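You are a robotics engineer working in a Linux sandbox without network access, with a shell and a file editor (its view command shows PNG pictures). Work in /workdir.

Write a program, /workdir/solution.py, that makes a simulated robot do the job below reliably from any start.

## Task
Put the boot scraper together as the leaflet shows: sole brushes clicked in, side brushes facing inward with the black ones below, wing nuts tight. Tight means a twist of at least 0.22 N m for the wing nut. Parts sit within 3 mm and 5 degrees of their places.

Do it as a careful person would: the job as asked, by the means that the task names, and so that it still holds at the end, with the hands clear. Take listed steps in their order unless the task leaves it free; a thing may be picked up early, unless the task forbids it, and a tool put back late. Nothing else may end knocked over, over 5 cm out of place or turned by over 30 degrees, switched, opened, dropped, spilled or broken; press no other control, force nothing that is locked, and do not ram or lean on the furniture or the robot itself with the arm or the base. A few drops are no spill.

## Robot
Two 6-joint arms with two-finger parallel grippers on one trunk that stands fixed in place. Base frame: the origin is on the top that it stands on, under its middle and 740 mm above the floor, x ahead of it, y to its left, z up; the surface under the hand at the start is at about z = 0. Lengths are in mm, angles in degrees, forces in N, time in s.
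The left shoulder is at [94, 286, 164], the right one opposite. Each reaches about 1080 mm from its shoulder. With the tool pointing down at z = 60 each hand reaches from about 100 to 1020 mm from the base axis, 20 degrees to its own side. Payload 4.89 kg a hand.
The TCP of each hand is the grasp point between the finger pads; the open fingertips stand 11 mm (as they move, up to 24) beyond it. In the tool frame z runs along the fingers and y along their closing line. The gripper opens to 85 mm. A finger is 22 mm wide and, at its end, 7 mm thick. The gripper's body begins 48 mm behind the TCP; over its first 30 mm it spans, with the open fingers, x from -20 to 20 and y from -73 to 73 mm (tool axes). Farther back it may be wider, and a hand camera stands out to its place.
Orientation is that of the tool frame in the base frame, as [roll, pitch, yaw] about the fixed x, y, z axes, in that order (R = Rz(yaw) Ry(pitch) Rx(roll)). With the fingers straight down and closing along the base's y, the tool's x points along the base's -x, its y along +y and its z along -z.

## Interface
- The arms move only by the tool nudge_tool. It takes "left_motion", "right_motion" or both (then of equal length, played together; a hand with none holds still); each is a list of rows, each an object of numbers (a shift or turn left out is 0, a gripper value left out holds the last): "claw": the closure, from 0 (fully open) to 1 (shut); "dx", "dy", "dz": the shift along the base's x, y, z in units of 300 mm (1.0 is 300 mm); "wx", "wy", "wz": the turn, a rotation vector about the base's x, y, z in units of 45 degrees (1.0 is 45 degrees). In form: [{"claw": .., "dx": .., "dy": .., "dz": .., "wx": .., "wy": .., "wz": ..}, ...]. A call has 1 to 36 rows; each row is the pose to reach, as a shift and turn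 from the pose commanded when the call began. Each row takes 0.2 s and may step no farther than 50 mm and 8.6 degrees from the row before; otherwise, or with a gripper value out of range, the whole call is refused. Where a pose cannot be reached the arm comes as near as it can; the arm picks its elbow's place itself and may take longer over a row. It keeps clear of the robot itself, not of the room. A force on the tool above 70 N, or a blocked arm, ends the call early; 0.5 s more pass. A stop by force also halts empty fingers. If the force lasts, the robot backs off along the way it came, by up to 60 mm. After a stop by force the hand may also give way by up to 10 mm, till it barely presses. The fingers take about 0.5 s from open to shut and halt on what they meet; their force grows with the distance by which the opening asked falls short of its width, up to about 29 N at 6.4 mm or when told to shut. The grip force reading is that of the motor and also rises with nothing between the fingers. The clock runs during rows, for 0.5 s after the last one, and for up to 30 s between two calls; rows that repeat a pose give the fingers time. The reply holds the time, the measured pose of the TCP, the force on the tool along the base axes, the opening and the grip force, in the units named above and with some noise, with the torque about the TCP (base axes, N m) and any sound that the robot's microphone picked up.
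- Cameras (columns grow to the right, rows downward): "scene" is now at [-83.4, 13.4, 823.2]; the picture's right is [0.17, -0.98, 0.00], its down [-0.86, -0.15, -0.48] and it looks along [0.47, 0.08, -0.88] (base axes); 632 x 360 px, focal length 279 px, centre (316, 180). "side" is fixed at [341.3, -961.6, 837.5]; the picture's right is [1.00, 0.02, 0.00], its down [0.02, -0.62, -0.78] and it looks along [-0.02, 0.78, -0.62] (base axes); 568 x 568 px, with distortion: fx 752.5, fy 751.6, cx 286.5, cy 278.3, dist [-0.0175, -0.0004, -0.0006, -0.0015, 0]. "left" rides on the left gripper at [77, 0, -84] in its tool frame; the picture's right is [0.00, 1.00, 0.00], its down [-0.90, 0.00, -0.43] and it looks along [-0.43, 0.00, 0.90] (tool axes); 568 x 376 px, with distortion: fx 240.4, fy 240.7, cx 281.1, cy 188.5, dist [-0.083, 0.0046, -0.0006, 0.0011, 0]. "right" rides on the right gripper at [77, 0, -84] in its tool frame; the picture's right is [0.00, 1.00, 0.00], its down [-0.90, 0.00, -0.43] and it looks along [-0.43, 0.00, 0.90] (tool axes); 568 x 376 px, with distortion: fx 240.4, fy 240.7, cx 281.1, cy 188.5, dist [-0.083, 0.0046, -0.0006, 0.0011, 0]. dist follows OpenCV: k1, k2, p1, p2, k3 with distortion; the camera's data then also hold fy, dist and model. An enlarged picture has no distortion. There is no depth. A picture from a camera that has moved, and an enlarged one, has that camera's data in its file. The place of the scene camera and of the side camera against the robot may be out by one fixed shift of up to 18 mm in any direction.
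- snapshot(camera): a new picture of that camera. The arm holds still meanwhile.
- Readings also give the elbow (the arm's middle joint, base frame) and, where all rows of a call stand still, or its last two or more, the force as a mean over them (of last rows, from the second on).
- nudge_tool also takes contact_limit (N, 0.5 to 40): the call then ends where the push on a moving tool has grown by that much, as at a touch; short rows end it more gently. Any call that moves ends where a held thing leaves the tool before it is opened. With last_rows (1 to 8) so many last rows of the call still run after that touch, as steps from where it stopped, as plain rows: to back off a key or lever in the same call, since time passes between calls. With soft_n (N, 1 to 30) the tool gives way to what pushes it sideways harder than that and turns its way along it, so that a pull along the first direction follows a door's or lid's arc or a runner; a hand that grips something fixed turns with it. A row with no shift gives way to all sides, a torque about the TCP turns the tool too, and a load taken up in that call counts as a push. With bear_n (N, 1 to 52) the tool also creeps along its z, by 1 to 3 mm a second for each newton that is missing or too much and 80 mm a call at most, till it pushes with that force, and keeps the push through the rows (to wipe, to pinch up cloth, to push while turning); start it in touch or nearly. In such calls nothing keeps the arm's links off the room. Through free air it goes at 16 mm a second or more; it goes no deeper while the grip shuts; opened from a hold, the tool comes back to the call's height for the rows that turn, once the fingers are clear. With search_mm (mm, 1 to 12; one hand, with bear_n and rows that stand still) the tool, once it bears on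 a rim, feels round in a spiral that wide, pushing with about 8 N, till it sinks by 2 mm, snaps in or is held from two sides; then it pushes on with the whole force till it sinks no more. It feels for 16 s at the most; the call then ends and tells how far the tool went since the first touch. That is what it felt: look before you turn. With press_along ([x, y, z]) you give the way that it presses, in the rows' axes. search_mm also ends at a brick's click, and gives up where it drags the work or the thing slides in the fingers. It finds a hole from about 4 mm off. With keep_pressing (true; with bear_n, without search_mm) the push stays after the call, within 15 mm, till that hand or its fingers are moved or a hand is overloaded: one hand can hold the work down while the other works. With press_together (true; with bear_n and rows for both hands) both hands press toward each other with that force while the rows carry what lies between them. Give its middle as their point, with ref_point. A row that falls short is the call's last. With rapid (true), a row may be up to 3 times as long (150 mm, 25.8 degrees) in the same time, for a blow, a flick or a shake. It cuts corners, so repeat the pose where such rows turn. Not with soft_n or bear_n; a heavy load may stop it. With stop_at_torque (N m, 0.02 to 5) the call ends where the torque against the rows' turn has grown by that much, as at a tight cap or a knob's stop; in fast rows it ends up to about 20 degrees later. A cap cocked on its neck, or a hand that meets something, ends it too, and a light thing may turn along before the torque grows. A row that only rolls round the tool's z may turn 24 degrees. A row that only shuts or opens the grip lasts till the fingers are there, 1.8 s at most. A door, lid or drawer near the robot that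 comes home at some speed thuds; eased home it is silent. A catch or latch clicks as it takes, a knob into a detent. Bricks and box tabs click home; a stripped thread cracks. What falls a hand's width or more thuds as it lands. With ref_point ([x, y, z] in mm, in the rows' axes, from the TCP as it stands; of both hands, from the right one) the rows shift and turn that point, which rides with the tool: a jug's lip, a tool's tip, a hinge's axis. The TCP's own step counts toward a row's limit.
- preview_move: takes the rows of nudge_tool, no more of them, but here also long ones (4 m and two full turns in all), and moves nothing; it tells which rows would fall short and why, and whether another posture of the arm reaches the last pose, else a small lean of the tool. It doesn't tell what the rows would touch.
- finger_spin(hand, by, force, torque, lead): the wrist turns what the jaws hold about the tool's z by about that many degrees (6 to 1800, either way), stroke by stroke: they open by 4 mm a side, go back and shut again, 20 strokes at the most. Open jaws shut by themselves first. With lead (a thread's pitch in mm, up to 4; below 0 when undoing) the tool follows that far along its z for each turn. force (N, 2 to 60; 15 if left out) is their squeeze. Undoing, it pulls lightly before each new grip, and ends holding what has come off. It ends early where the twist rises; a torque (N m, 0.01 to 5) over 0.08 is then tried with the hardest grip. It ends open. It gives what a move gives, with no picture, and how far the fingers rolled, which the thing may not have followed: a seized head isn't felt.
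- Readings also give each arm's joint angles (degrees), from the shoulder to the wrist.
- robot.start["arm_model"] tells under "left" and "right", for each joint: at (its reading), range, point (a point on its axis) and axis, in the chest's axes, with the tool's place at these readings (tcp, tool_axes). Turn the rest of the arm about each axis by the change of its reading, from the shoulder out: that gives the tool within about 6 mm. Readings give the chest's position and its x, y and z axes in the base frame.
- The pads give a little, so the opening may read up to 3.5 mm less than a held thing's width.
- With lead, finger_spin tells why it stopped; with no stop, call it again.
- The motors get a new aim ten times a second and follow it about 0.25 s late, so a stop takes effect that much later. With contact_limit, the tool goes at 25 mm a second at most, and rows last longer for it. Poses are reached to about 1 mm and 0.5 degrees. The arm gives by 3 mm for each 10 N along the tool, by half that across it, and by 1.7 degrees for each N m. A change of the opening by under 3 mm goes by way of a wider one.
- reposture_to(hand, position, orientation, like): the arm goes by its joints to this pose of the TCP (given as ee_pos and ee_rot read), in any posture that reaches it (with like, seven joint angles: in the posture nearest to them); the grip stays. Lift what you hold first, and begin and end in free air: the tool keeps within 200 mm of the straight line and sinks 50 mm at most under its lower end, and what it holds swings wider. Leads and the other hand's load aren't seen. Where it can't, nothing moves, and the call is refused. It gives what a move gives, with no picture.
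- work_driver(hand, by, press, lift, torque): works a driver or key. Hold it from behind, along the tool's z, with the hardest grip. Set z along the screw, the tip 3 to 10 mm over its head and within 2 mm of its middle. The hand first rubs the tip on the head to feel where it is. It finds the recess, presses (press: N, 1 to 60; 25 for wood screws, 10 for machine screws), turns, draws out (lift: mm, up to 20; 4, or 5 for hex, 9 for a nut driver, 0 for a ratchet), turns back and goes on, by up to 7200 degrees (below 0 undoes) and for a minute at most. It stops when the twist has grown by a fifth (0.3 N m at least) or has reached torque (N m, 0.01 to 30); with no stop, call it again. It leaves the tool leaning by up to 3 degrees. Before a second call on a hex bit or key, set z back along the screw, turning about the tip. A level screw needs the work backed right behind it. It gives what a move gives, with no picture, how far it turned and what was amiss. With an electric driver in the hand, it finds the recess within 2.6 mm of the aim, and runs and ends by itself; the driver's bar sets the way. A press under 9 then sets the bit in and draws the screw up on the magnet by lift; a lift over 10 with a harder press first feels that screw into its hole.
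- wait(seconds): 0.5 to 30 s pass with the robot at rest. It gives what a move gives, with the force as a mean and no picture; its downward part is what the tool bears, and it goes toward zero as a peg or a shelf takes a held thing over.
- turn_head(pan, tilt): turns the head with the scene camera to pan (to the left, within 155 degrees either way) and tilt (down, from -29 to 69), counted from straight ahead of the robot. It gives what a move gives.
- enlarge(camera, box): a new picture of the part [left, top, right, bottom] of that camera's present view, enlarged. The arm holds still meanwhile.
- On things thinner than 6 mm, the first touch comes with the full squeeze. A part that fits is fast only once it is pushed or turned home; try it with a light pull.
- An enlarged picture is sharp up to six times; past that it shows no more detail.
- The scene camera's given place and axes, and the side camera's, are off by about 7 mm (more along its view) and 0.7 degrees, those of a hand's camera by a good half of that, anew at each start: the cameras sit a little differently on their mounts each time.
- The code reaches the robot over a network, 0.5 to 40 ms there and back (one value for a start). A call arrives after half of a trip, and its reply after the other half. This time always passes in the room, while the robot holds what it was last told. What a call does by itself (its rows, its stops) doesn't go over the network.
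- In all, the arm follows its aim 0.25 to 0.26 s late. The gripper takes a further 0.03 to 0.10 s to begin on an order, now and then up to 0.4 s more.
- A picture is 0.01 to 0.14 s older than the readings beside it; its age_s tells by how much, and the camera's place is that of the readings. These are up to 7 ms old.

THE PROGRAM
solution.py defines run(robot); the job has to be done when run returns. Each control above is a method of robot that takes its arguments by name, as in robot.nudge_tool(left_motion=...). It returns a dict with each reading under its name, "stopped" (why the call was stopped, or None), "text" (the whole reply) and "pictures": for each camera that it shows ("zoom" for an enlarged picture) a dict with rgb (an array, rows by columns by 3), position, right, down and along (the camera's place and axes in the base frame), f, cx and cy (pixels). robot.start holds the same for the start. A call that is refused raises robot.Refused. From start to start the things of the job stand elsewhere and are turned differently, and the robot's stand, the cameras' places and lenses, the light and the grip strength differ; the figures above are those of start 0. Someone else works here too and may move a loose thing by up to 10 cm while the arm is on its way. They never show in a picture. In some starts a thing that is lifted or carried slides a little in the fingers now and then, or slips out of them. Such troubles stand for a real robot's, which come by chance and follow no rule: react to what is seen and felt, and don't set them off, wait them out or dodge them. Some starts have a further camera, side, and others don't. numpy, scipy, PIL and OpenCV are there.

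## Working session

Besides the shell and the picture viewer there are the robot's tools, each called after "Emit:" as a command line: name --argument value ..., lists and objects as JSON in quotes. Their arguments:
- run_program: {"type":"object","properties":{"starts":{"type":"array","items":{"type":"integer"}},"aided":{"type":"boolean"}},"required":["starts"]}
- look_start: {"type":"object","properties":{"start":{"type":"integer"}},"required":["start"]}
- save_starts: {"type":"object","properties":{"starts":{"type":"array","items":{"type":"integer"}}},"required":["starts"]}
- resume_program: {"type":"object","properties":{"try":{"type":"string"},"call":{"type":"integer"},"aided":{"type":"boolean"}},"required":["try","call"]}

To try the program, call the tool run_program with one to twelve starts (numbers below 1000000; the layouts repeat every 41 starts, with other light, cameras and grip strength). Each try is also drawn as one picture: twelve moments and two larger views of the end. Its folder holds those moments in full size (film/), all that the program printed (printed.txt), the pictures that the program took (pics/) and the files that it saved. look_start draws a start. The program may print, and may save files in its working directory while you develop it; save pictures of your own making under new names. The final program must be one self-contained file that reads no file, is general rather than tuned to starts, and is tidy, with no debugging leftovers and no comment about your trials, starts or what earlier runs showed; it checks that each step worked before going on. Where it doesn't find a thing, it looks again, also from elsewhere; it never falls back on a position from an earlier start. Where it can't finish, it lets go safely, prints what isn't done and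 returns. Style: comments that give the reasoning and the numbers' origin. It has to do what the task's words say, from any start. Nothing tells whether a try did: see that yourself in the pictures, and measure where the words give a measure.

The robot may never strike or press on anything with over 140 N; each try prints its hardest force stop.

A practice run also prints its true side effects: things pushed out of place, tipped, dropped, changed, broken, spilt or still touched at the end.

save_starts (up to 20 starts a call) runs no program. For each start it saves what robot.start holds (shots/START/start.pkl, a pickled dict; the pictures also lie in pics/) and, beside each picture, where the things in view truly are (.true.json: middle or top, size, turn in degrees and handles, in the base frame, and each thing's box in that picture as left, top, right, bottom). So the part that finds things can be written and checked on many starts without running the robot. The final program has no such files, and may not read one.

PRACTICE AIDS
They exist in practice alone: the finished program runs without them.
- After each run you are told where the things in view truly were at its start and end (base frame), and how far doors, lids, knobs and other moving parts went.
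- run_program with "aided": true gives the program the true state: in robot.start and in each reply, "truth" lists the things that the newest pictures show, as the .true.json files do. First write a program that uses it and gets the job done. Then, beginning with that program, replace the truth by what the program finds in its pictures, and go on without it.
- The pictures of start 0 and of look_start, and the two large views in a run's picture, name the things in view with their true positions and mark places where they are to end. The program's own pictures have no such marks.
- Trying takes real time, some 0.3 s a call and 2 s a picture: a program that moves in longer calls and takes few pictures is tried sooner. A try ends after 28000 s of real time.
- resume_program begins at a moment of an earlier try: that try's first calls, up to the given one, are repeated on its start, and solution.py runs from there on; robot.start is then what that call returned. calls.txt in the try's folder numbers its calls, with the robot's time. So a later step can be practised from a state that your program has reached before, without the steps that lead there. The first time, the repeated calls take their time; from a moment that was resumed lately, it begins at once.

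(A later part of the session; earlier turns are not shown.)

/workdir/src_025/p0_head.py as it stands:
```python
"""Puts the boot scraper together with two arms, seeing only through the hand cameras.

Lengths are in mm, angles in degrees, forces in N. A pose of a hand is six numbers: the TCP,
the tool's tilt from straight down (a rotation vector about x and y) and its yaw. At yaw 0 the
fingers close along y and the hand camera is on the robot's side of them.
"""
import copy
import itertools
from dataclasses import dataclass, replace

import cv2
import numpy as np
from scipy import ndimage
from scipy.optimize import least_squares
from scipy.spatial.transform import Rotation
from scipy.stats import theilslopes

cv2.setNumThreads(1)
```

```bash
cd /workdir; cat src/p8_grip.py src/p92_job.py
```

```text
# ---------------------------------------------------------------- choosing grips

GRIP_GAP = 2.0  # least gap beside the fingers and the arm on the slow way down
LOOK_RISE = 70.0  # over its grip, where the fingers clear the highest part, the hand looks at a part


@dataclass
class Grip:
    hand: Hand
    kind: Kind
    local: np.ndarray  # the hand's pose in the part's own frame
    opening: float
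    width: float  # of the part between the pads
    level: np.ndarray  # local once the part has lined up with the pads
    cost: float = 0.0
    askew: bool = False  # the part may not be the way up that it is taken to be
    righted: "Grip" = None  # the same grip once the hand has turned a lying part up

    def pose(self, thing):
        """The hand's pose when the part is where the thing is."""
        tilt = about_z(thing.yaw)[:2, :2] @ self.local[3:5]
        return self.hand.arm.unwound(np.r_[thing.points(self.local[:3]), tilt, self.local[5] + thing.yaw])

    def part(self, pose):
        """Where the part is when the hand has that pose."""
        yaw = pose[5] - self.local[5]
        foot = pose[:3] - about_z(yaw) @ self.local[:3]
        return Thing(self.kind, foot[:2], yaw, foot[2])

    def shift(self, along):
        """Takes note that the part sits so much farther along the pads."""
        self.local = self.local - np.r_[along * heading(self.local[5]), 0, 0, 0, 0]

    def load(self):
        """The part as a row of spheres in the tool frame."""
        sizes = np.array([self.kind.length, self.kind.width, self.kind.height])
        _, thick, long = np.sort(sizes)
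        row = np.outer(spread((long - thick) / 2, int(np.ceil(long / thick))), np.eye(3)[sizes.argmax()])
        return np.c_[(row + sizes[2] / 2 * UP - self.local[:3]) @ tool_axes(self.local), np.full(len(row), thick / 2)]


# How a tipped part is turned one step back. For each: how it lies afterwards; a point of the pads
# (toward their lower corner, back from their tips); the point of the part that this holds, before
# and after; and ways for the hand's yaw, lean and roll, before and after, that keep its camera and
# its fingers' corners just clear of the table.
# Brushes fall the rest of the way; a sole brush can come to rest on its ramp at 45 degrees. A lying
# nut is 90 to 122 degrees from upright, is taken by the tips of its wings, and comes to stand from 24.
# The bar would need a finger under it to be rolled up, so it goes by way of standing on end.
ROLL_OVER = [((0, 0, 0), (0, 0, 57)), ((180, 0, 0), (180, 0, -57))]
ROLL_EITHER_WAY = list(itertools.product([(0, 0, 0), (180, 0, 0)], [(0, 0, -55), (180, 0, 55)]))
RIGHTING = {
    LYING[SOLE]: (SOLE, (0, 0), (0, 0, 24), (0, 8, 28), ROLL_OVER),
    UPSIDE_DOWN[SOLE]: (LYING[SOLE], (0, 0), (0, 0, 24), (0, 8, 28), ROLL_OVER),
    **{ways[kind]: (kind, (0, 0), (0, 0, 38), (0, -3, 32), ROLL_EITHER_WAY)
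       for ways in (LYING, UPSIDE_DOWN) for kind in (BLACK, YELLOW)},
    LYING[SLEEVE]: (SLEEVE, (6.5, 6), (0, 5, 9), (0, 0, 19), [((270, -40), (270, 50)), ((90, 50), (90, -40))]),
    LYING[NUT]: (NUT, (9, 3), (0, 5, 4), (0, 4, 18.5), [((270, -43), (270, 55)), ((90, 55), (90, -43))]),
    UPSIDE_DOWN[NUT]: (LYING[NUT], (0, 0), (0, 0, 12), (0, 4, 12),
                       [((0, 0, 0), (0, 0, 30)), ((180, 0, 0), (180, 0, -30))]),
    LYING[BAR]: (BAR_ON_END, (8, 3), (0, 0, 5.7), (0, -0.3, 65),
                 [((yaw, lean), (90, lean + 90)) for yaw in (0, 180) for lean in (-30, -20)]),
    BAR_ON_END: (BAR, (0, 8), (4.5, 0, 75), (-10, 0, 25.5), [((0, lean), (0, lean - 90)) for lean in (60, 70)]),
}


def righting_grips(hand, kind):
    result, (low, back), before, after, ways = RIGHTING[kind]
    for way in ways:
        yaw, lean = way[0][:2]
        width = kind.length if yaw % 180 else kind.width
        pad = [-np.sign(lean) * low, 0, fingertip(width) - back]
        first, last = (make_pose((0, 0), 0, *turn) for turn in way)
        first[:3], last[:3] = before - tool_axes(first) @ pad, after - tool_axes(last) @ pad
        righted = Grip(hand, result, last, width + 8, width, last, askew=True)
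        yield Grip(hand, kind, first, width + 16, width, first, -100, righted=righted)


def grips(hand, kind, upright):
    """Ways to hold a part. To be fitted it is held upright at its middle, else any way will do.

    For a tipped part, the ways that turn it back count as upright.
    """
    if kind.tipped_from:
        yield from righting_grips(hand, kind)
    leans, heights = (0, -12, 12, -24, 24, -36, 36, 48), (kind.tips, kind.height - 9)
    # Each way is a yaw, a shift along the pads and across them, a lean, a roll and a height of the tips.
    if upright:
        yaws = () if kind.tipped_from else ANY_YAW if kind is SLEEVE else (0, 180)
        ways = [(yaw, 0, 0, 0, 0, kind.tips) for yaw in yaws]
    elif kind.length > 100:
        shifts = (0, -15, 15, -30, 30, 10 - kind.length / 2, kind.length / 2 - 10)
        ways = itertools.product((0, 180), shifts, (0,), leans, (0, -8, 8, -15, 15, -23, 23, -30, 30), heights)
    else:
        ways = [*itertools.product(ANY_YAW, (0, -7, 7), (0,), leans, (0,), heights),
                *itertools.product(ANY_YAW, (0, -7, 7), (-3, 3), (0,), (0,), heights)]
    for yaw, shift, aside, lean, roll, height in ways:
        # Unless it is round, the part turns till two of its sides lie against the pads.
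        squared = yaw if kind is SLEEVE else 90 * round(yaw / 90)
        width = kind.length if squared % 180 == 90 else kind.width
        # The fingers' lowest corner stays clear of the table, and the higher finger must get a hold.
        leaning, rolling, turning = np.abs(np.sin(np.radians([lean, roll, yaw - squared])))
        span = width * np.sqrt(1 - rolling ** 2) + kind.height * rolling + kind.length * turning / 2
        tips = max(height, 2.5 + 11 * leaning + (span / 2 + 4) * rolling)
        if tips + width / 2 * rolling > kind.height - 6 or (roll and abs(lean) > 12):
            continue
        local, level = make_pose((0, 0), 0, yaw, lean, roll), make_pose((0, 0), 0, squared, lean)
        for pose in local, level:
            pose[:3] = np.r_[shift * heading(pose[5]), tips + 8] - (fingertip(width) - 8) * tool_axes(pose)[:, 2]
        local[:2] += aside * heading(yaw + 90)
        cost = abs(lean) + abs(shift) + 10 * abs(aside) + 2 * abs(roll) + abs(yaw - squared)
        cost += 45 * (kind is NUT and width > kind.width)
        askew = bool(roll or aside or abs(yaw - squared) > 15 or abs(shift) > kind.length / 4 or height > kind.tips)
        for spare in (kind.opening - kind.width, 7):
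            yield Grip(hand, kind, local, min(round(span) + spare, 85), width, level,
                       cost + 60 * (height > kind.tips) + kind.opening - kind.width - spare, askew)


def way_down_gap(hand, poses, opening, boxes, load=NOTHING):
    """Least gap round the arm and round the fingers on the way straight down to each pose."""
    poses = np.atleast_2d(poses)
    gaps = box_distance(from_tool(poses, finger_points(opening).reshape(-1, 3)), boxes).min(1)
    for share in (0, 0.25, 0.5, 1):
        left = gaps > 0
        if left.any():
            on_the_way = poses[left] + np.outer(TRAVEL_Z - poses[left, 2], lift(share))
            gaps[left] = np.minimum(gaps[left], hand.room_left(on_the_way, load, boxes, fingers=False))
    return gaps


def tightness(gap):
    return 5 * max(12 - gap, 0)


def clear_grips(hand, part, upright):
    """The grips with which the hand gets at a part where it lies and sees it, the best first."""
    boxes, clear = hand.room.boxes(without=part), []
    least = GRIP_GAP / 4 if part.astray else GRIP_GAP  # one that has fallen into a gap is felt for
    options = list(grips(hand, part.kind, upright))
    for opening in {grip.opening for grip in options}:
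        group = [grip for grip in options if grip.opening == opening]
        poses = np.array([grip.pose(part) for grip in group])
        sights = np.linspace(from_tool(poses, CAMERA_AT[None])[:, 0] + LOOK_RISE * UP, part.points(UP), 12)
        in_view = part.astray | (box_distance(sights, hand.room.furniture()).min(0) > 5)
        clear += [replace(grip, cost=grip.cost + tightness(gap))
                  for grip, gap in zip(group, way_down_gap(hand, poses, opening, boxes) * in_view) if gap >= least]
    return sorted(clear, key=lambda grip: grip.cost)


def easiest_grip(hands, part):
    """The best of all grips that get at a part, or None."""
    best = [grip for hand in hands for grip in clear_grips(hand, part, upright=False)[:1]]
    return min(best, key=lambda grip: grip.cost, default=None)


def shoves(hands, part):
    """Ways to push a part to where it is easier to grip: hand, first and last pose, and the part there."""
    kind, boxes, here = part.kind, hands[0].room.boxes(without=part), easiest_grip(hands, part)
    walls = [shape for shape in boxes if shape[6] > part.z + 8]
    shapes = np.array([make_pose((0, 0), 0, yaw, lean, roll) for yaw, lean, roll in
                       itertools.product(range(0, 360, 30), (0, -20, 20, 40), (0, -20, 20))])
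    fingers = from_tool(shapes, finger_points(0).reshape(-1, 3))
    shapes[:, 2] = part.z + min(kind.height / 3, 5) - fingers[..., 2].min(1)
    low = fingers[..., 2] < fingers[..., 2].min(1, keepdims=True) + kind.height  # where they can meet the part
    for distance, angle in itertools.product((30, 60, 100), range(0, 360, 90 if kind.length > 100 else 45)):
        way = heading(part.yaw + angle)
        track = [replace(part, xy=part.xy + share * distance * way) for share in np.linspace(0, 1, 6)]
        gaps = box_distance([on_table(there.spine()[:, :2]) for there in track], walls).min(1)
        if gaps.min() < min(gaps[0], kind.width / 2) - 2:
            continue
        ahead = (fingers[..., :2] @ way).max(1, where=low, initial=-99)
        behind = ((part.corners()[:, :2] - part.xy) @ way).min() - ahead
        touching = shapes + np.pad(part.xy + np.outer(behind, way), ((0, 0), (0, 4)))
        options = []
        for hand in hands:
            poses = [hand.arm.unwound(touching + np.r_[length * way, 0, 0, 0, 0])
                     for length in (-6, distance / 2, distance)]
            gaps = np.min([way_down_gap(hand, some, 0, boxes) for some in poses], 0)
            options += [(tightness(gap) + norm(start[3:5]), hand, start, end)
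                        for gap, start, end in zip(gaps, poses[0], poses[-1]) if gap >= GRIP_GAP]
        there = options and easiest_grip(hands, track[-1])
        if there and (here is None or there.cost < here.cost - 10):
            yield *min(options, key=lambda option: option[0])[1:], track[-1]


def fitting_gaps(hand, place, base):
    """For each yaw of the hand over the base, the gap that the arm keeps as it fits a part."""
    upright = next(grips(hand, place.kind, upright=True))
    poses = [upright.pose(place.on(base, yaw)) for yaw in ANY_YAW]
    gaps = way_down_gap(hand, poses, place.kind.opening, hand.room.furniture())
    if place.kind is NUT:  # from there, each stroke goes half a turn clockwise
        gaps = np.min([np.roll(gaps, shift) for shift in range(len(ANY_YAW) // 2 + 1)], 0)
    return dict(zip(ANY_YAW, gaps))


def out_of_reach(hands, base, gap):
    """Whether the base has an empty place at which neither hand can work with that gap."""
    for place in hands[0].room.empty_places():
        yaws = [(yaw + flip) % 360 for yaw in place.yaws for flip in (0, 180)]
        if not any(max(map(fitting_gaps(hand, place, base).get, yaws)) >= gap for hand in hands):
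            return True
    return False


def best_fitting(hands, parts, places):
    """The grip, part, place and yaw with which a part is best taken straight to a place, or None."""
    base, ways = hands[0].room.base, []
    for hand in hands:
        picks = [(grip, part) for part in parts for grip in clear_grips(hand, part, upright=True)]
        for place in places if picks else ():
            gaps = fitting_gaps(hand, place, base)
            for (grip, part), yaw in itertools.product(picks, place.yaws):
                gap = gaps[(yaw + grip.local[5]) % 360]
                if gap >= GRIP_GAP:
                    turn = abs(wrap(base.yaw + yaw - part.yaw))
                    cost = grip.cost + tightness(gap) - min(gap, 60) / 6 + 6 * hand.parked + turn / 60
                    ways.append((cost, grip, part, place, yaw))
    return min(ways, key=lambda way: way[0])[1:] if ways else None


def free_spots(room, kind):
    """Where a part could be put down in the kit's half of the table, roomy spots near the base first."""
    far, left = room.corner
    spots = [Thing(kind, xy, yaw) for xy in grid(np.arange(120, far - 90, 25), np.arange(left - 880, left - 90, 25))
             for yaw in ((0, 45, 90, 135) if kind.length > 100 else (0,))]
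    gaps = box_distance([spot.spine() for spot in spots], room.boxes()).min(1) - kind.width / 2
    costs = norm([spot.xy - room.base.xy for spot in spots]) - 6 * np.minimum(gaps, 45)
    return [spots[i] for i in np.argsort(costs) if gaps[i] > 22]


def best_spot(grip, places, least_gap):
    """A free spot at which the grip can put its part down, or None.

    With places, the part has to be able to go on from there: to one of them, or to be turned further.
    """
    hand, room = grip.hand, grip.hand.room

    def leads_on(spot):
        if grip.kind.tipped_from:
            return any(clear_grips(either, spot, upright=True) for either in (hand, hand.other))
        way = best_fitting((hand, hand.other), [spot], places)
        return way and way[0].cost < 15

    turns = (0, 180) if grip.kind.length > 100 else range(0, 360, 45)
    spots = [replace(spot, yaw=spot.yaw + turn) for spot in free_spots(room, grip.kind) for turn in turns]
    for first in range(0, len(spots), 200):
        some = spots[first:first + 200]
        gaps = way_down_gap(hand, [grip.pose(spot) for spot in some], grip.opening, room.boxes(), grip.load())
        clear = [spot for spot, gap in zip(some, gaps) if gap > least_gap]
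        for spot in clear[::1 + len(clear) // 15]:
            if (not places or leads_on(spot)) and hand.route(hand.aim, at_height(grip.pose(spot), TRAVEL_Z)):
                return spot
    return None


# ---------------------------------------------------------------- the job

MOST_TRIES = 25  # steps in a row that fit no part


def make_way(hands, parts, places=None):
    """Moves one of the parts to a better spot, or else something that lies in the way of that."""
    room, shapes = hands[0].room, [part.box() for part in parts]
    neighbours = [other for other in room.loose if all(other is not part for part in parts)
                  and box_distance(other.spine(), shapes).min() < 70]
    if room.fumbles >= 2 and any(shove(hands, part) for part in parts):
        return
    if set_aside(hands, parts, places) or any(shove(hands, part) for part in parts) or set_aside(hands, neighbours):
        return
    # What is only guessed to be in the way is left to the sense of touch next time.
    middles = [part.points(UP) for part in parts]
    room.clutter = [shape for shape in room.clutter if box_distance(middles, [shape]).min() > 30]
    for hand in hands:
        hand.shunned = []
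    raise PartLost(f"no {parts[0].kind.name} can be got at", parts[0])


def rescue(hands, part):
    """Takes a part that has gone astray one step nearer to standing on the table, or to its place."""
    seen = look_at_end(hands, part) if part.kind is BAR_ON_END else look_closely(hands, part)
    hands[0].room.exchange(part, seen)
    if seen.astray and not press_home(hands, seen):
        make_way(hands, [seen])


def advance(hands, places):
    """Fits a part at one of the places, or does what has to be done before that."""
    room, kind = hands[0].room, places[0].kind
    parts = [part for part in room.loose if part.kind is kind]
    strays = [part for part in room.loose if part.astray]
    if strays:
        rescue(hands, max(strays, key=lambda part: part.score))
    elif "pop" in room.heard:
        reseat_soles(hands)
    elif out_of_reach(hands, room.base, GRIP_GAP if room.filled else 5):
        pull_base(hands)
    elif not parts:
        search(hands, kind)
    elif way := best_fitting(hands, parts, places):
        grip, part, place, yaw = way
        pick_up(grip, part)
        fit(grip.hand, place, yaw)
    else:
        make_way(hands, parts, places)


def free_hands(hands):
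    """Gets both hands empty and into free air."""
    for hand in hands:
        if hand.grip is not None:
            hand.grip = replace(hand.grip, askew=True)
            if hand.aim[2] < TRAVEL_Z - 10:
                hand.lift_out()
            put_down(hand)
        elif hand.aim[2] < TRAVEL_Z - 5:
            hand.let_go()
            hand.rise()


def recover(hands, trouble):
    """Frees the hands and looks for what has gone astray."""
    room = hands[0].room
    free_hands(hands)
    if isinstance(trouble, BaseLost):
        room.base = find_base(room, looks(hands, [room.base.xy] + stations(room))) or room.base
    if isinstance(trouble, PartLost):
        part = trouble.part
        room.exchange(part)
        if isinstance(trouble, PartMissing) or (part.astray and part.score < SURE_MATCH[part.kind]):
            room.let_downs.append(part)
        search(hands, part.kind.standing, part.xy)


def assemble(hands):
    """Goes through the leaflet's steps. A sole brush that has been knocked out is put in again first."""
    room, trouble, tries = hands[0].room, None, 0
    while room.empty_places():
        empty = next(empty for step in STEPS if (empty := [place for place in step if place not in room.filled]))
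        done, tries = len(room.filled), tries + 1
        if tries > MOST_TRIES:
            raise Trouble(f"too many tries for the {empty[0].kind.name}")
        try:
            if trouble is not None:
                recover(hands, trouble)
            trouble = None
            advance(hands, empty)
        except Trouble as newest:
            print(f"{newest}; trying again")
            trouble = newest
        if len(room.filled) > done:
            tries = 0


def run(robot):
    room = Room()
    hands = left, right = Hand(robot, "left", room), Hand(robot, "right", room)
    left.other, right.other = right, left
    try:
        survey(hands)
        assemble(hands)
    except Trouble as trouble:
        print(f"Stopped: {trouble}.")
    try:
        free_hands(hands)
        for hand in hands if room.base else ():
            hand.park()
    except Trouble as trouble:
        print(f"The arms stay where they are: {trouble}.")
    undone = [f"a {place.kind.name} is not fitted" for place in room.empty_places()] + room.faults
    print(f"Not done: {'; '.join(undone)}." if undone else "The boot scraper is put together.")
```

```bash
cd /workdir; cat src/p0_head.py src/p1_geom.py src/p2_room.py src/p4_hand.py
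```

```text
"""Puts the boot scraper together with two arms, seeing only through the hand cameras.

The arms first look the table over and learn from the base's studs how their cameras sit. Then
each part in turn, in the leaflet's order, is measured from close by, gripped, brought over its
place by the studs and lowered by feel. What tells that a step has worked is the snap of a sole
brush, the height at which a part comes to rest, and the twist on a wing nut. A part that has
been moved or has fallen is looked for, stood up on the table again, and fitted from there.

Lengths are in mm, angles in degrees, forces in N. A pose of a hand is six numbers: the TCP,
the tool's tilt from straight down (a rotation vector about x and y) and its yaw. At yaw 0 the
fingers close along y and the hand camera is on the robot's side of them.
"""
import copy
import itertools
from dataclasses import dataclass, replace

import cv2
import numpy as np
from scipy import ndimage
from scipy.optimize import least_squares
from scipy.spatial.transform import Rotation
from scipy.stats import theilslopes

cv2.setNumThreads(1)


# ---------------------------------------------------------------- geometry

UP = np.array([0.0, 0.0, 1.0])
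TOOL_DOWN = np.diag([-1.0, 1.0, -1.0])


class Trouble(Exception):
    """A step cannot be finished the way it was begun."""


class BaseLost(Trouble):
    pass


class PartLost(Trouble):
    def __init__(self, message, part):
        super().__init__(message)
        self.part = part


class PartMissing(PartLost):
    """A closer look does not show the part."""


def rotation(vector):
    return Rotation.from_rotvec(vector, degrees=True).as_matrix()


def rotation_vector(matrix):
    return Rotation.from_matrix(matrix).as_rotvec(degrees=True)


def about_z(angle):
    return rotation(np.multiply.outer(angle, UP))


def heading(angle):
    return np.stack([np.cos(np.radians(angle)), np.sin(np.radians(angle))], -1)


def wrap(angle, period=360.0):
    return (angle + period / 2) % period - period / 2


def norm(vectors):
    return np.linalg.norm(vectors, axis=-1)


def near(xy, points, reach):
    """How many of the points lie within reach of a point."""
    return int((norm(np.reshape(points, (-1, 2)) - xy) < reach).sum())


def make_pose(xy, z, yaw, lean=0.0, roll=0.0):
    """lean turns the tool about its closing line (the wrist away from the camera), roll across."""
    tilt = lean * heading(yaw + 90) + roll * heading(yaw)
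    return np.array([xy[0], xy[1], z, tilt[0], tilt[1], yaw], float)


def at_height(pose, z):
    return np.r_[pose[:2], z, pose[3:]]


def lift(height):
    """The change of a pose that raises it."""
    return np.r_[height * UP, 0, 0, 0]


def tool_axes(pose):
    pose = np.asarray(pose, float)
    tilt = np.concatenate([pose[..., 3:5], np.zeros_like(pose[..., :1])], -1)
    return rotation(tilt) @ about_z(pose[..., 5]) @ TOOL_DOWN


def pose_from(position, axes):
    axis = np.cross(-UP, axes[:, 2])
    tilt = axis / max(norm(axis), 1e-9) * np.degrees(np.arctan2(norm(axis), -axes[2, 2]))
    level = rotation(-tilt) @ axes @ TOOL_DOWN
    return np.r_[position, tilt[:2], np.degrees(np.arctan2(level[1, 0], level[0, 0]))]


def from_tool(poses, points):
    """Points given in the tool frame, in the base frame, for each of the poses."""
    return np.asarray(poses)[..., None, :3] + points @ np.swapaxes(tool_axes(poses), -1, -2)


def stride(step):
    """Length of a change of pose; a row allows 50 mm or 8.6 degrees, so a degree counts 5.8."""
    return np.maximum(norm(step[..., :3]), 5.8 * norm(step[..., 3:]))


# ---------------------------------------------------------------- room and arms

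def box(xy, yaw, length, width, top, wedge=False):
    """A box that stands on the table; a wedge rises along its length from nothing to its top."""
    slope = heading(np.degrees(np.arctan2(top, length))) if wedge else (0, 0)
    return [xy[0], xy[1], *heading(yaw), length / 2, width / 2, top, *slope]


def box_corners(shape, spare=0.0):
    x, y, cos, sin, half_length, half_width, top = shape[:7]
    local = itertools.product(*np.outer([half_length + spare, half_width + spare], (-1, 1)), (0, top))
    return [x, y, 0] + np.array(list(local)) @ [[cos, sin, 0], [-sin, cos, 0], [0, 0, 1]]


def box_distance(points, boxes):
    """Distance of each point from the nearest of the boxes."""
    x, y, cos, sin, half_length, half_width, top, level, rise = np.asarray(boxes, np.float32).T
    px, py, pz = np.moveaxis(np.asarray(points, np.float32), -1, 0)[..., None]
    along, across = (px - x) * cos + (py - y) * sin, (py - y) * cos - (px - x) * sin
    outside = np.sqrt(np.maximum(np.abs(along) - half_length, 0) ** 2 + np.maximum(pz - top, 0) ** 2
                      + np.maximum(np.abs(across) - half_width, 0) ** 2)
    return np.maximum(outside, pz * level - (along + half_length) * rise).min(-1)


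def on_table(xy):
    return np.concatenate([xy, np.zeros_like(xy[..., :1])], -1)


def sphere_gap(centres, radii, others, other_radii):
    gaps = norm(centres[..., :, None, :] - others[..., None, :, :])
    return (gaps - radii[:, None] - other_radii).min((-1, -2))


def fingertip(width):
    """How far the tips stand beyond the TCP: they swing on 57 mm links, 11 mm when open."""
    return 11 + 57.15 * (np.sqrt(1 - ((width / 2 - 5.75) / 57.15) ** 2) - 0.766)


# Camera, the box opposite it, body, knuckles and fingers as spheres in the tool frame (x, y, z, radius).
HAND_SPHERES = np.array([[82, 0, -107, 30], [-45, 0, -108, 30], [0, 0, -135, 45], [0, 0, -95, 45],
                         [0, -49, -80, 22], [0, 49, -80, 22], [0, -48, -42, 24], [0, 48, -42, 24],
                         [0, -28, 5, 20], [0, 28, 5, 20]], float)
CAMERA_AT = np.array([77.0, 0.0, -84.0])


class Linkage:
    """Where the links of one arm go for a pose of its hand, with the elbow up.

    The lengths are those of robot.start["arm_model"]. The forearm swings in a plane through the
    first axis; the upper arm and the tool lie 138 and 134 mm beside it, toward the other arm.
    """
    UPPER, FORE, WRIST, TOOL, ASIDE = 425.0, 392.0, 100.0, 242.0, 134.0

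    def __init__(self, shoulder):
        self.shoulder = np.asarray(shoulder, float)
        self.inward = -np.sign(self.shoulder[1])

    def bearing(self, poses):
        """Direction of the arm's plane; the last joint stands at the hand's yaw less this."""
        wrist = (poses[..., :3] - self.TOOL * tool_axes(poses)[..., 2] - self.shoulder)[..., :2]
        aside = np.arcsin(np.minimum(self.ASIDE / norm(wrist), 1))
        return np.degrees(np.arctan2(wrist[..., 1], wrist[..., 0]) - self.inward * aside)

    def unwound(self, poses):
        """The same poses, with the yaw counted the way the last joint gets there."""
        poses = np.array(poses, float)
        bearing = self.bearing(poses)
        poses[..., 5] = bearing + wrap(poses[..., 5] - bearing)
        return poses

    def spheres(self, poses):
        """Centres (pose by sphere), radii, and how far each pose is from what the arm cannot do."""
        poses = np.atleast_2d(poses)
        axes = tool_axes(poses)
        tool = axes[:, :, 2]
        out = np.c_[heading(self.bearing(poses)), np.zeros(len(poses))]
        left = np.cross(UP, out)
        aside = self.inward * left
        wrist2 = poses[:, :3] - self.TOOL * tool
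        link = np.cross(tool, left)
        bent = np.degrees(np.arcsin(np.minimum(norm(link), 1)))  # near 0, two joints of the wrist line up
        link /= norm(link)[:, None]
        wrist1 = wrist2 - self.WRIST * link - self.ASIDE * aside
        reach = wrist1 - self.shoulder
        span = norm(reach)
        bend = (self.UPPER ** 2 + span ** 2 - self.FORE ** 2) / (2 * self.UPPER * span)
        rise = np.arctan2(reach[:, 2], (reach * out).sum(1)) + np.arccos(np.clip(bend, -1, 1))
        elbow = self.shoulder + self.UPPER * (np.cos(rise)[:, None] * out + np.outer(np.sin(rise), UP))
        shoulder = self.shoulder + 0 * out

        def rod(start, end, radius, count):
            shares = np.linspace(0, 1, count)[:, None]
            return start[:, None] + shares * (end - start)[:, None], np.full(count, radius)

        # Radii of the housings, as seen beside lengths that are known.
        root = [rod(shoulder - 140 * UP, shoulder + 20 * UP, 64.0, 3),
                rod(shoulder + 50 * aside, shoulder + 150 * aside, 61.0, 3),
                rod(shoulder + 138 * aside, elbow + 138 * aside, 52.0, 10)]
        middle = [rod(elbow + 20 * aside, elbow + 147 * aside, 60.0, 3),
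                  rod(elbow + 7 * aside, wrist1 + 7 * aside, 42.0, 10)]
        end = [rod(wrist1 - 13 * aside, wrist1 + 90 * aside, 44.0, 3),
               rod(wrist2 - 110 * link, wrist2, 44.0, 3),
               rod(wrist2 - 20 * tool, wrist2 + 60 * tool, 44.0, 3),
               (from_tool(poses, HAND_SPHERES[:, :3]), HAND_SPHERES[:, 3])]

        def joined(rods):
            return np.concatenate([c for c, _ in rods], 1), np.concatenate([r for _, r in rods])

        # The last joint ends at 175 degrees and the elbow's ends leave a span of 118 to 817 mm.
        # preview_move refuses poses in which these spheres come within 25 mm of the arm's own root.
        spin = np.degrees(np.arccos(np.clip(-(axes[:, :, 0] * link).sum(1), -1, 1)))
        slack = np.min([2 * (168 - spin), 2 * (810 - span), span - 130, 2 * (175 - np.degrees(rise)),
                        2 * (bent - 25), norm((wrist2 - self.shoulder)[:, :2]) - self.ASIDE - 20,
                        sphere_gap(*joined(end), *joined(root)) - 25], 0)
        return (*joined(root + middle + end), slack)


# ---------------------------------------------------------------- hands

TRAVEL_Z = 180.0  # TCP height at which any held part clears the studs with room to spare
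MARGIN = 14.0  # kept between an arm and the room; long rows stray by up to 8 mm
SIGHT = 13.0  # the middle of the view that the fingers leave free lies this far off the tool's z
NOTHING = np.zeros((0, 4))


def finger_points(width):
    """Outline of the two fingers in the tool frame: 22 mm wide, 7 mm thick at the tip."""
    rings = [(0, 11, 7), (6, 11, 12.5), (20, 11, 13.5), (33, 12, 17), (42, 14, 32), (62, 20, 36)]
    return np.array([[[x * half, side * min(width / 2 + y * thick, 73), fingertip(width) - back]
                      for back, half, thick in rings for x in (-1, 0, 1) for y in (0, 1)]
                     for side in (-1, 1)])


class Hand:
    """One arm: its readings, its motions and its camera."""

    def __init__(self, robot, side, room):
        self.robot, self.side, self.room = robot, side, room
        start = robot.start
        self.arm = Linkage(np.add(start["arm_model"][side]["point"][0], start["chest position"]))
        self.camera = Camera()
        self.other = None
        self.grip = None  # on the part that it carries
        self.shunned = []  # poses at which something went wrong
        self.read(start)
        self.first_pose = self.pose
        self.aim = self.pose  # the pose commanded, from which rows are counted
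        self.parked = False

    def read(self, reply):
        self.reply = reply
        axes = Rotation.from_euler("xyz", reply[self.side + "_ee_rot"], degrees=True).as_matrix()
        self.pose = self.arm.unwound(pose_from(reply[self.side + "_ee_pos"], axes))
        self.force = np.array(reply[self.side + "_wrist_force"], float)
        self.moment = np.array(reply[self.side + "_moment"], float)
        self.width = reply[self.side + "_gripper_width"]

    # -- single calls

    def ask(self, control, **arguments):
        try:
            reply = control(**arguments)
        except self.robot.Refused as refusal:
            raise Trouble(f"a call was refused: {refusal}") from refusal
        self.room.heard += " ".join(line for line in reply.get("text", "").splitlines() if line.startswith("heard"))
        return reply

    def follow(self, poses, width=None, **options):
        """One call through the poses. Returns whether it ran to its end."""
        poses = np.atleast_2d(poses)
        shifts = (poses[:, :3] - self.aim[:3]) / 300
        turns = rotation_vector(tool_axes(poses) @ tool_axes(self.aim).T) / 45
        rows = [dict(zip(("dx", "dy", "dz", "wx", "wy", "wz"), row.tolist())) for row in np.c_[shifts, turns]]
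        if width is not None:
            rows[0]["claw"] = float(1 - width / 85)
        self.read(self.ask(self.robot.nudge_tool, **{self.side + "_motion": rows}, **options))
        self.parked = False
        stopped, goal = bool(self.reply["stopped"]), self.arm.unwound(poses[-1])
        if "bear_n" in options:  # the tool has crept down, and a search has led it sideways too
            goal = self.pose if "search_mm" in options else at_height(goal, self.pose[2])
        if not stopped and stride(self.pose - goal) > 25:
            self.shunned.append(goal)
            stopped = True
        # The commanded pose drifts off the sum of the rows; where nothing pushes, the reading tells it.
        self.aim = self.pose if stopped or norm(self.force) < 4 else goal
        self.check_grip()
        return not stopped

    def check_grip(self):
        grip = self.grip
        if grip is None or self.width > grip.width - 5:
            return
        self.grip = None
        self.hold(3)  # time for empty fingers to shut
        if self.width < 2:
            raise PartLost(f"the {grip.kind.name} has slipped out of the fingers", grip.part(self.pose))
        self.grip = replace(grip, width=self.width, askew=True)
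        if not grip.askew:
            raise Trouble(f"the {grip.kind.name} has turned in the fingers")

    def hold(self, rows=1, width=None, **options):
        return self.follow([self.aim] * rows, width, **options)

    def line(self, goal, width=None, step=45.0, ease=False, **options):
        """A straight move. The arm strays the more the longer its last rows, so ease shortens them."""
        start = self.aim
        length = stride(goal - start)
        step /= 1 + max(norm(start[3:5]), norm(goal[3:5])) / 200  # in a tilted tool, changes of tilt and yaw add up
        rests, last = [0.0], 1.0 if ease else step
        while rests[-1] + last < length:
            rests.append(rests[-1] + last)
            last = min(1.5 * last, step)
        poses = [goal + (start - goal) * rest / max(length, 1e-9) for rest in reversed(rests)]
        # 20 rows turn by less than half a turn, beyond which a rotation vector is ambiguous.
        return all(self.follow(poses[i:i + 20], width, **options) for i in range(0, len(poses), 20))

    def creep(self, goal, force=7.0):
        """A slow, straight move among things, which ends at a touch. Returns whether it got there."""
        return self.line(self.arm.unwound(goal), step=10, ease=True, contact_limit=force)

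    def settle(self, goal, tolerance=0.55):
        if not self.creep(goal):
            raise Trouble("the hand met something")
        self.correct(goal, tolerance)

    def correct(self, goal, tolerance=0.55):
        """The aim has steps of 1 mm and 0.5 degrees; this mends it by the readings, but not against a push."""
        goal = self.arm.unwound(goal)
        for _ in range(10):
            error = goal - self.pose
            worst = max(np.abs((error[:3] @ tool_axes(goal))[:2]).max(), abs(error[2]) / 2,
                        np.abs(error[3:]).max() * 1.75)
            if worst < tolerance or norm(self.force[:2]) > 4:
                break
            self.follow(self.aim + 0.7 * error)

    def roll(self, angle, drop=0.0, **options):
        """Turns about the tool's own axis, for which a row allows 24 degrees."""
        count = int(abs(angle) / 23) + 1
        return self.follow(self.aim + np.outer(np.arange(1, count + 1) / count, [0, 0, -drop, 0, 0, angle]), **options)

    def sink(self, z, force):
        """Lets the tool bear down with a force, till it is at a height or sinks no more.

        Returns how far it stays above that height. It sinks by 1.8 mm a second for each newton.
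        """
        before = np.inf
        while z + 1.5 < self.pose[2] < before - 0.5:
            before = self.pose[2]
            self.hold(int(np.clip((before - z) / (0.36 * force) - 1, 2, 12)), bear_n=force, press_along=[0, 0, -1])
        return self.pose[2] - z

    def tug(self):
        """Whether what is in the fingers stays where it is under a light pull."""
        return not self.follow([self.pose + lift(0.5 * i) for i in range(1, 11)], contact_limit=2.5)

    def let_go(self):
        self.grip = None
        self.hold(1, min(self.width + 8, 85))

    def rise(self, z=TRAVEL_Z):
        """Straight up, slowly at first, since the fingers may be between things."""
        start = self.aim
        heights = start[2] + np.cumsum(np.minimum(2 * 1.25 ** np.arange(35), 45))
        if z > start[2]:
            self.follow([at_height(start, h) for h in heights[heights < z]] + [at_height(start, z)])

    def lift_out(self):
        """Rises with a part. One that lies under the bulge of a shoulder is first drawn aside."""
        if self.grip.askew and not self.creep(self.aim + lift(8), 12):
            part = self.grip.part(self.pose)
            self.shunned.append(self.pose)
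            self.let_go()
            raise PartMissing(f"what the fingers hold does not come up like a {part.kind.name}", part)
        shifts = np.pad(np.r_[[[0, 0]], ring(15), ring(30), ring(50)], ((0, 0), (0, 4)))
        furniture = self.room.furniture()
        ways = [np.linspace(start + lift(40), at_height(start, TRAVEL_Z), 6) for start in self.aim + shifts]
        gaps = np.array([self.room_left(way, boxes=furniture, fingers=False).min() for way in ways])
        shift = shifts[np.argmax(np.minimum(gaps, 1) - 0.05 * norm(shifts))]
        if shift.any():
            self.creep(self.aim + shift + lift(15))
        self.rise()

    # -- free ways

    def room_left(self, poses, load=None, boxes=None, other=None, fingers=True):
        """Least gap at each pose between this arm and everything else, its own limits included."""
        poses = np.atleast_2d(poses)
        if load is None:
            load = NOTHING if self.grip is None else self.grip.load()
        centres, radii, slack = self.arm.spheres(poses)
        others, other_radii, _ = self.other.arm.spheres(self.other.park_pose() if other is None else other)
        # The arms keep about 20 mm between these spheres by themselves, and stop there.
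        gaps = [slack, sphere_gap(centres[:, 6:], radii[6:], others, other_radii) - 22,
                (centres[:, 6:-4, 2] - radii[6:-4]).min(1),  # the table
                (centres[:, 6:-10, 2] - radii[6:-10]).min(1) - 65]  # the links keep above all that stands on it
        boxes = self.room.boxes() if boxes is None else boxes
        moving = slice(6, None if fingers else -4)  # the first six make up the shoulder
        gaps.append((box_distance(centres[:, moving], boxes) - radii[moving]).min(1))
        if len(load):
            carried = from_tool(poses, load[:, :3])
            gaps += [(box_distance(carried, boxes) - load[:, 3]).min(1),
                     sphere_gap(carried, load[:, 3], centres[:, :29], radii[:29]),  # up to the wrist
                     sphere_gap(carried, load[:, 3], others, other_radii)]
        gaps = np.min(gaps, 0)
        for shunned in self.shunned:  # and all that lies under it
            alike = stride((shunned - poses) * [1, 1, 0, 1, 1, 1]) < 10
            gaps[alike & (poses[:, 2] < shunned[2] + 10)] = 0
        return gaps

    def park_pose(self):
        """High above its own shoulder, where the other arm passes underneath."""
        return make_pose(self.arm.shoulder[:2] + [250, 100 * self.arm.inward], 620, 0)

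    def route(self, start, goal, other=None):
        """The corners of a short, clear way, or None."""
        ends = start, goal = self.arm.unwound([start, goal])
        boxes = self.room.boxes()
        tight = np.maximum(self.room_left(ends, None, boxes, other), -15) - 3

        def clear(poses):
            # Near an end that lies closer to something, the margin grows from what is there.
            needed = np.minimum(MARGIN, (tight + 0.1 * stride(poses[:, None] - ends)).min(1))
            return self.room_left(poses, None, boxes, other) >= needed

        def joins(a, b):
            return clear(np.linspace(a, b, int(stride(b - a) / 20) + 2)[1:]).all()

        if joins(start, goal):
            return [goal]
        middle = (start + goal) / 2
        spots = [start[:2], goal[:2], middle[:2]] + [
            self.arm.shoulder[:2] + reach * heading(angle * self.arm.inward)
            for reach, angle in itertools.product((260, 360, 470), (-30, -5, 20, 45, 70))]
        turns = [start[3:], goal[3:], middle[3:], start[3:] * UP, goal[3:] * UP]
        stops = self.arm.unwound([np.r_[xy, z, turn] for xy, z, turn in
                                  itertools.product(spots, (200, 270, 350, 450, 560), turns)])
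        stops = np.unique(stops[clear(stops)].round(1), axis=0)
        # Ways grow from both ends, by way of the stops with the least detour first, till they meet.
        trees = [[start]], [[goal]]
        for stop in sorted(stops, key=lambda stop: (stride(stop - ends) + 0.3 * norm((stop - ends)[:, :3])).sum()):
            links = [next((way for way in tree[:1] + sorted(tree[1:], key=lambda way: stride(way[-1] - stop))[:3]
                           if joins(way[-1], stop)), None) for tree in trees]
            if all(links):
                way, corners = links[0] + [stop] + links[1][::-1], [0]
                while corners[-1] < len(way) - 1:  # leaves out the corners that are not needed
                    corners.append(next((i for i in range(len(way) - 1, corners[-1] + 1, -1)
                                         if joins(way[corners[-1]], way[i])), corners[-1] + 1))
                return [way[i] for i in corners[1:]]
            for tree, link in zip(trees, links):
                tree += [link + [stop]] if link else []
        return None

    def travel(self, goal, width=None):
        """Goes to a pose in free air by a clear way, the other arm having made room."""
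        self.other.park()
        self._travel(goal, width, self.other.pose)

    def park(self):
        if not self.parked:
            self._travel(self.park_pose(), None, self.other.pose)
            self.parked = True

    def _travel(self, goal, width, other):
        way = self.route(self.aim, goal, other)
        if way is None:
            raise Trouble(f"no clear way for the {self.side} arm")
        for corner in way:
            needed = stride(corner - self.aim) > 4 or width is not None
            if needed and not self.line(corner, width, ease=self.room_left(corner)[0] < 2 * MARGIN):
                raise Trouble(f"the {self.side} arm was held up on its way")
            width = None

    def first_clear(self, poses, costs):
        """The cheapest of some poses in free air at which the arm is clear, or None."""
        order = np.argsort(costs)
        for chunk in np.array_split(order, len(order) // 60 + 1):
            clear = chunk[self.room_left(poses[chunk]) >= MARGIN + 4]
            if len(clear):
                return clear[0]
        return None

    def viewpoint(self, target, distance, lowest=TRAVEL_Z, slant=(0, 0)):
        """A pose from which the camera sees a point from above, slanting by so many degrees toward x and y.

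        Returns the pose that the room allows and by how many degrees it is off that view, or None.
        """
        ways = np.array(list(itertools.product(range(-180, 180, 20), (-24, -12, 0, 12, 24), range(-36, 37, 12))))
        poses = np.array([make_pose((0, 0), 0, yaw, SIGHT + lean, roll) for yaw, lean, roll in ways])
        sight = np.array([-np.sin(np.radians(SIGHT)), 0, np.cos(np.radians(SIGHT))])
        poses[:, :3] = target - tool_axes(poses) @ (CAMERA_AT + distance * sight)
        poses[:, 2] = np.maximum(poses[:, 2], lowest)
        poses = self.arm.unwound(poses)
        rays = from_tool(poses, CAMERA_AT[None])[:, 0] - target
        off = norm(np.degrees(rays[:, :2] / norm(rays)[:, None]) - slant)
        best = self.first_clear(poses, off + 0.1 * np.abs(poses[:, 5] - self.pose[5]))
        return None if best is None else (poses[best], off[best])

    # -- pictures

    def picture_from(self, data, pose=None):
        """A picture with the places marked in which the arms and the own fingers hide the table."""
        pose = self.pose if pose is None else pose
        picture = Picture(data, self.camera)
        centres, radii, _ = self.arm.spheres(pose)
        picture.hide_spheres(centres[0, :-13], radii[:-13] + 12)  # the last 13 are the hand itself
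        centres, radii, _ = self.other.arm.spheres(self.other.pose)
        picture.hide_spheres(centres[0], radii + 12)
        for finger in from_tool(pose, finger_points(self.width).reshape(-1, 3)).reshape(2, -1, 6, 3):
            for lower, upper in zip(finger, finger[1:]):
                picture.hide(np.r_[lower, upper])
        picture.hide(from_tool(pose, np.array(list(itertools.product((-20, 20), (-73, 73), (-46, -62))))))  # the body
        return picture

    def view(self, pose):
        """What the camera would take in at a pose, as a picture whose colours mean nothing."""
        data = self.robot.start["pictures"][self.side]
        turn = tool_axes(pose) @ tool_axes(self.first_pose).T
        moved = {axis: turn @ data[axis] for axis in ("right", "down", "along")}
        moved["position"] = pose[:3] + turn @ (data["position"] - self.first_pose[:3])
        return self.picture_from({**data, **moved}, pose)

    def snapshot(self):
        return self.picture_from(self.ask(self.robot.snapshot, camera=self.side)["pictures"][self.side])

    def zoom(self, points):
        """An enlarged picture that takes in the points, as far as they lie in the camera's view."""
        view = self.view(self.pose)
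        size = np.array(view.rgb.shape[1::-1], float)
        pixels = np.clip(view.project(np.reshape(points, (-1, 3))), 0, size)
        low, high = pixels.min(0), pixels.max(0)
        extent = np.minimum(np.maximum(high - low, size / 6), size)  # sharp up to six times
        low = np.clip((low + high - extent) / 2, 0, size - extent)
        cutout = [int(value) for value in np.r_[low, low + extent]]
        return self.picture_from(self.ask(self.robot.enlarge, camera=self.side, box=cutout)["pictures"]["zoom"])
```

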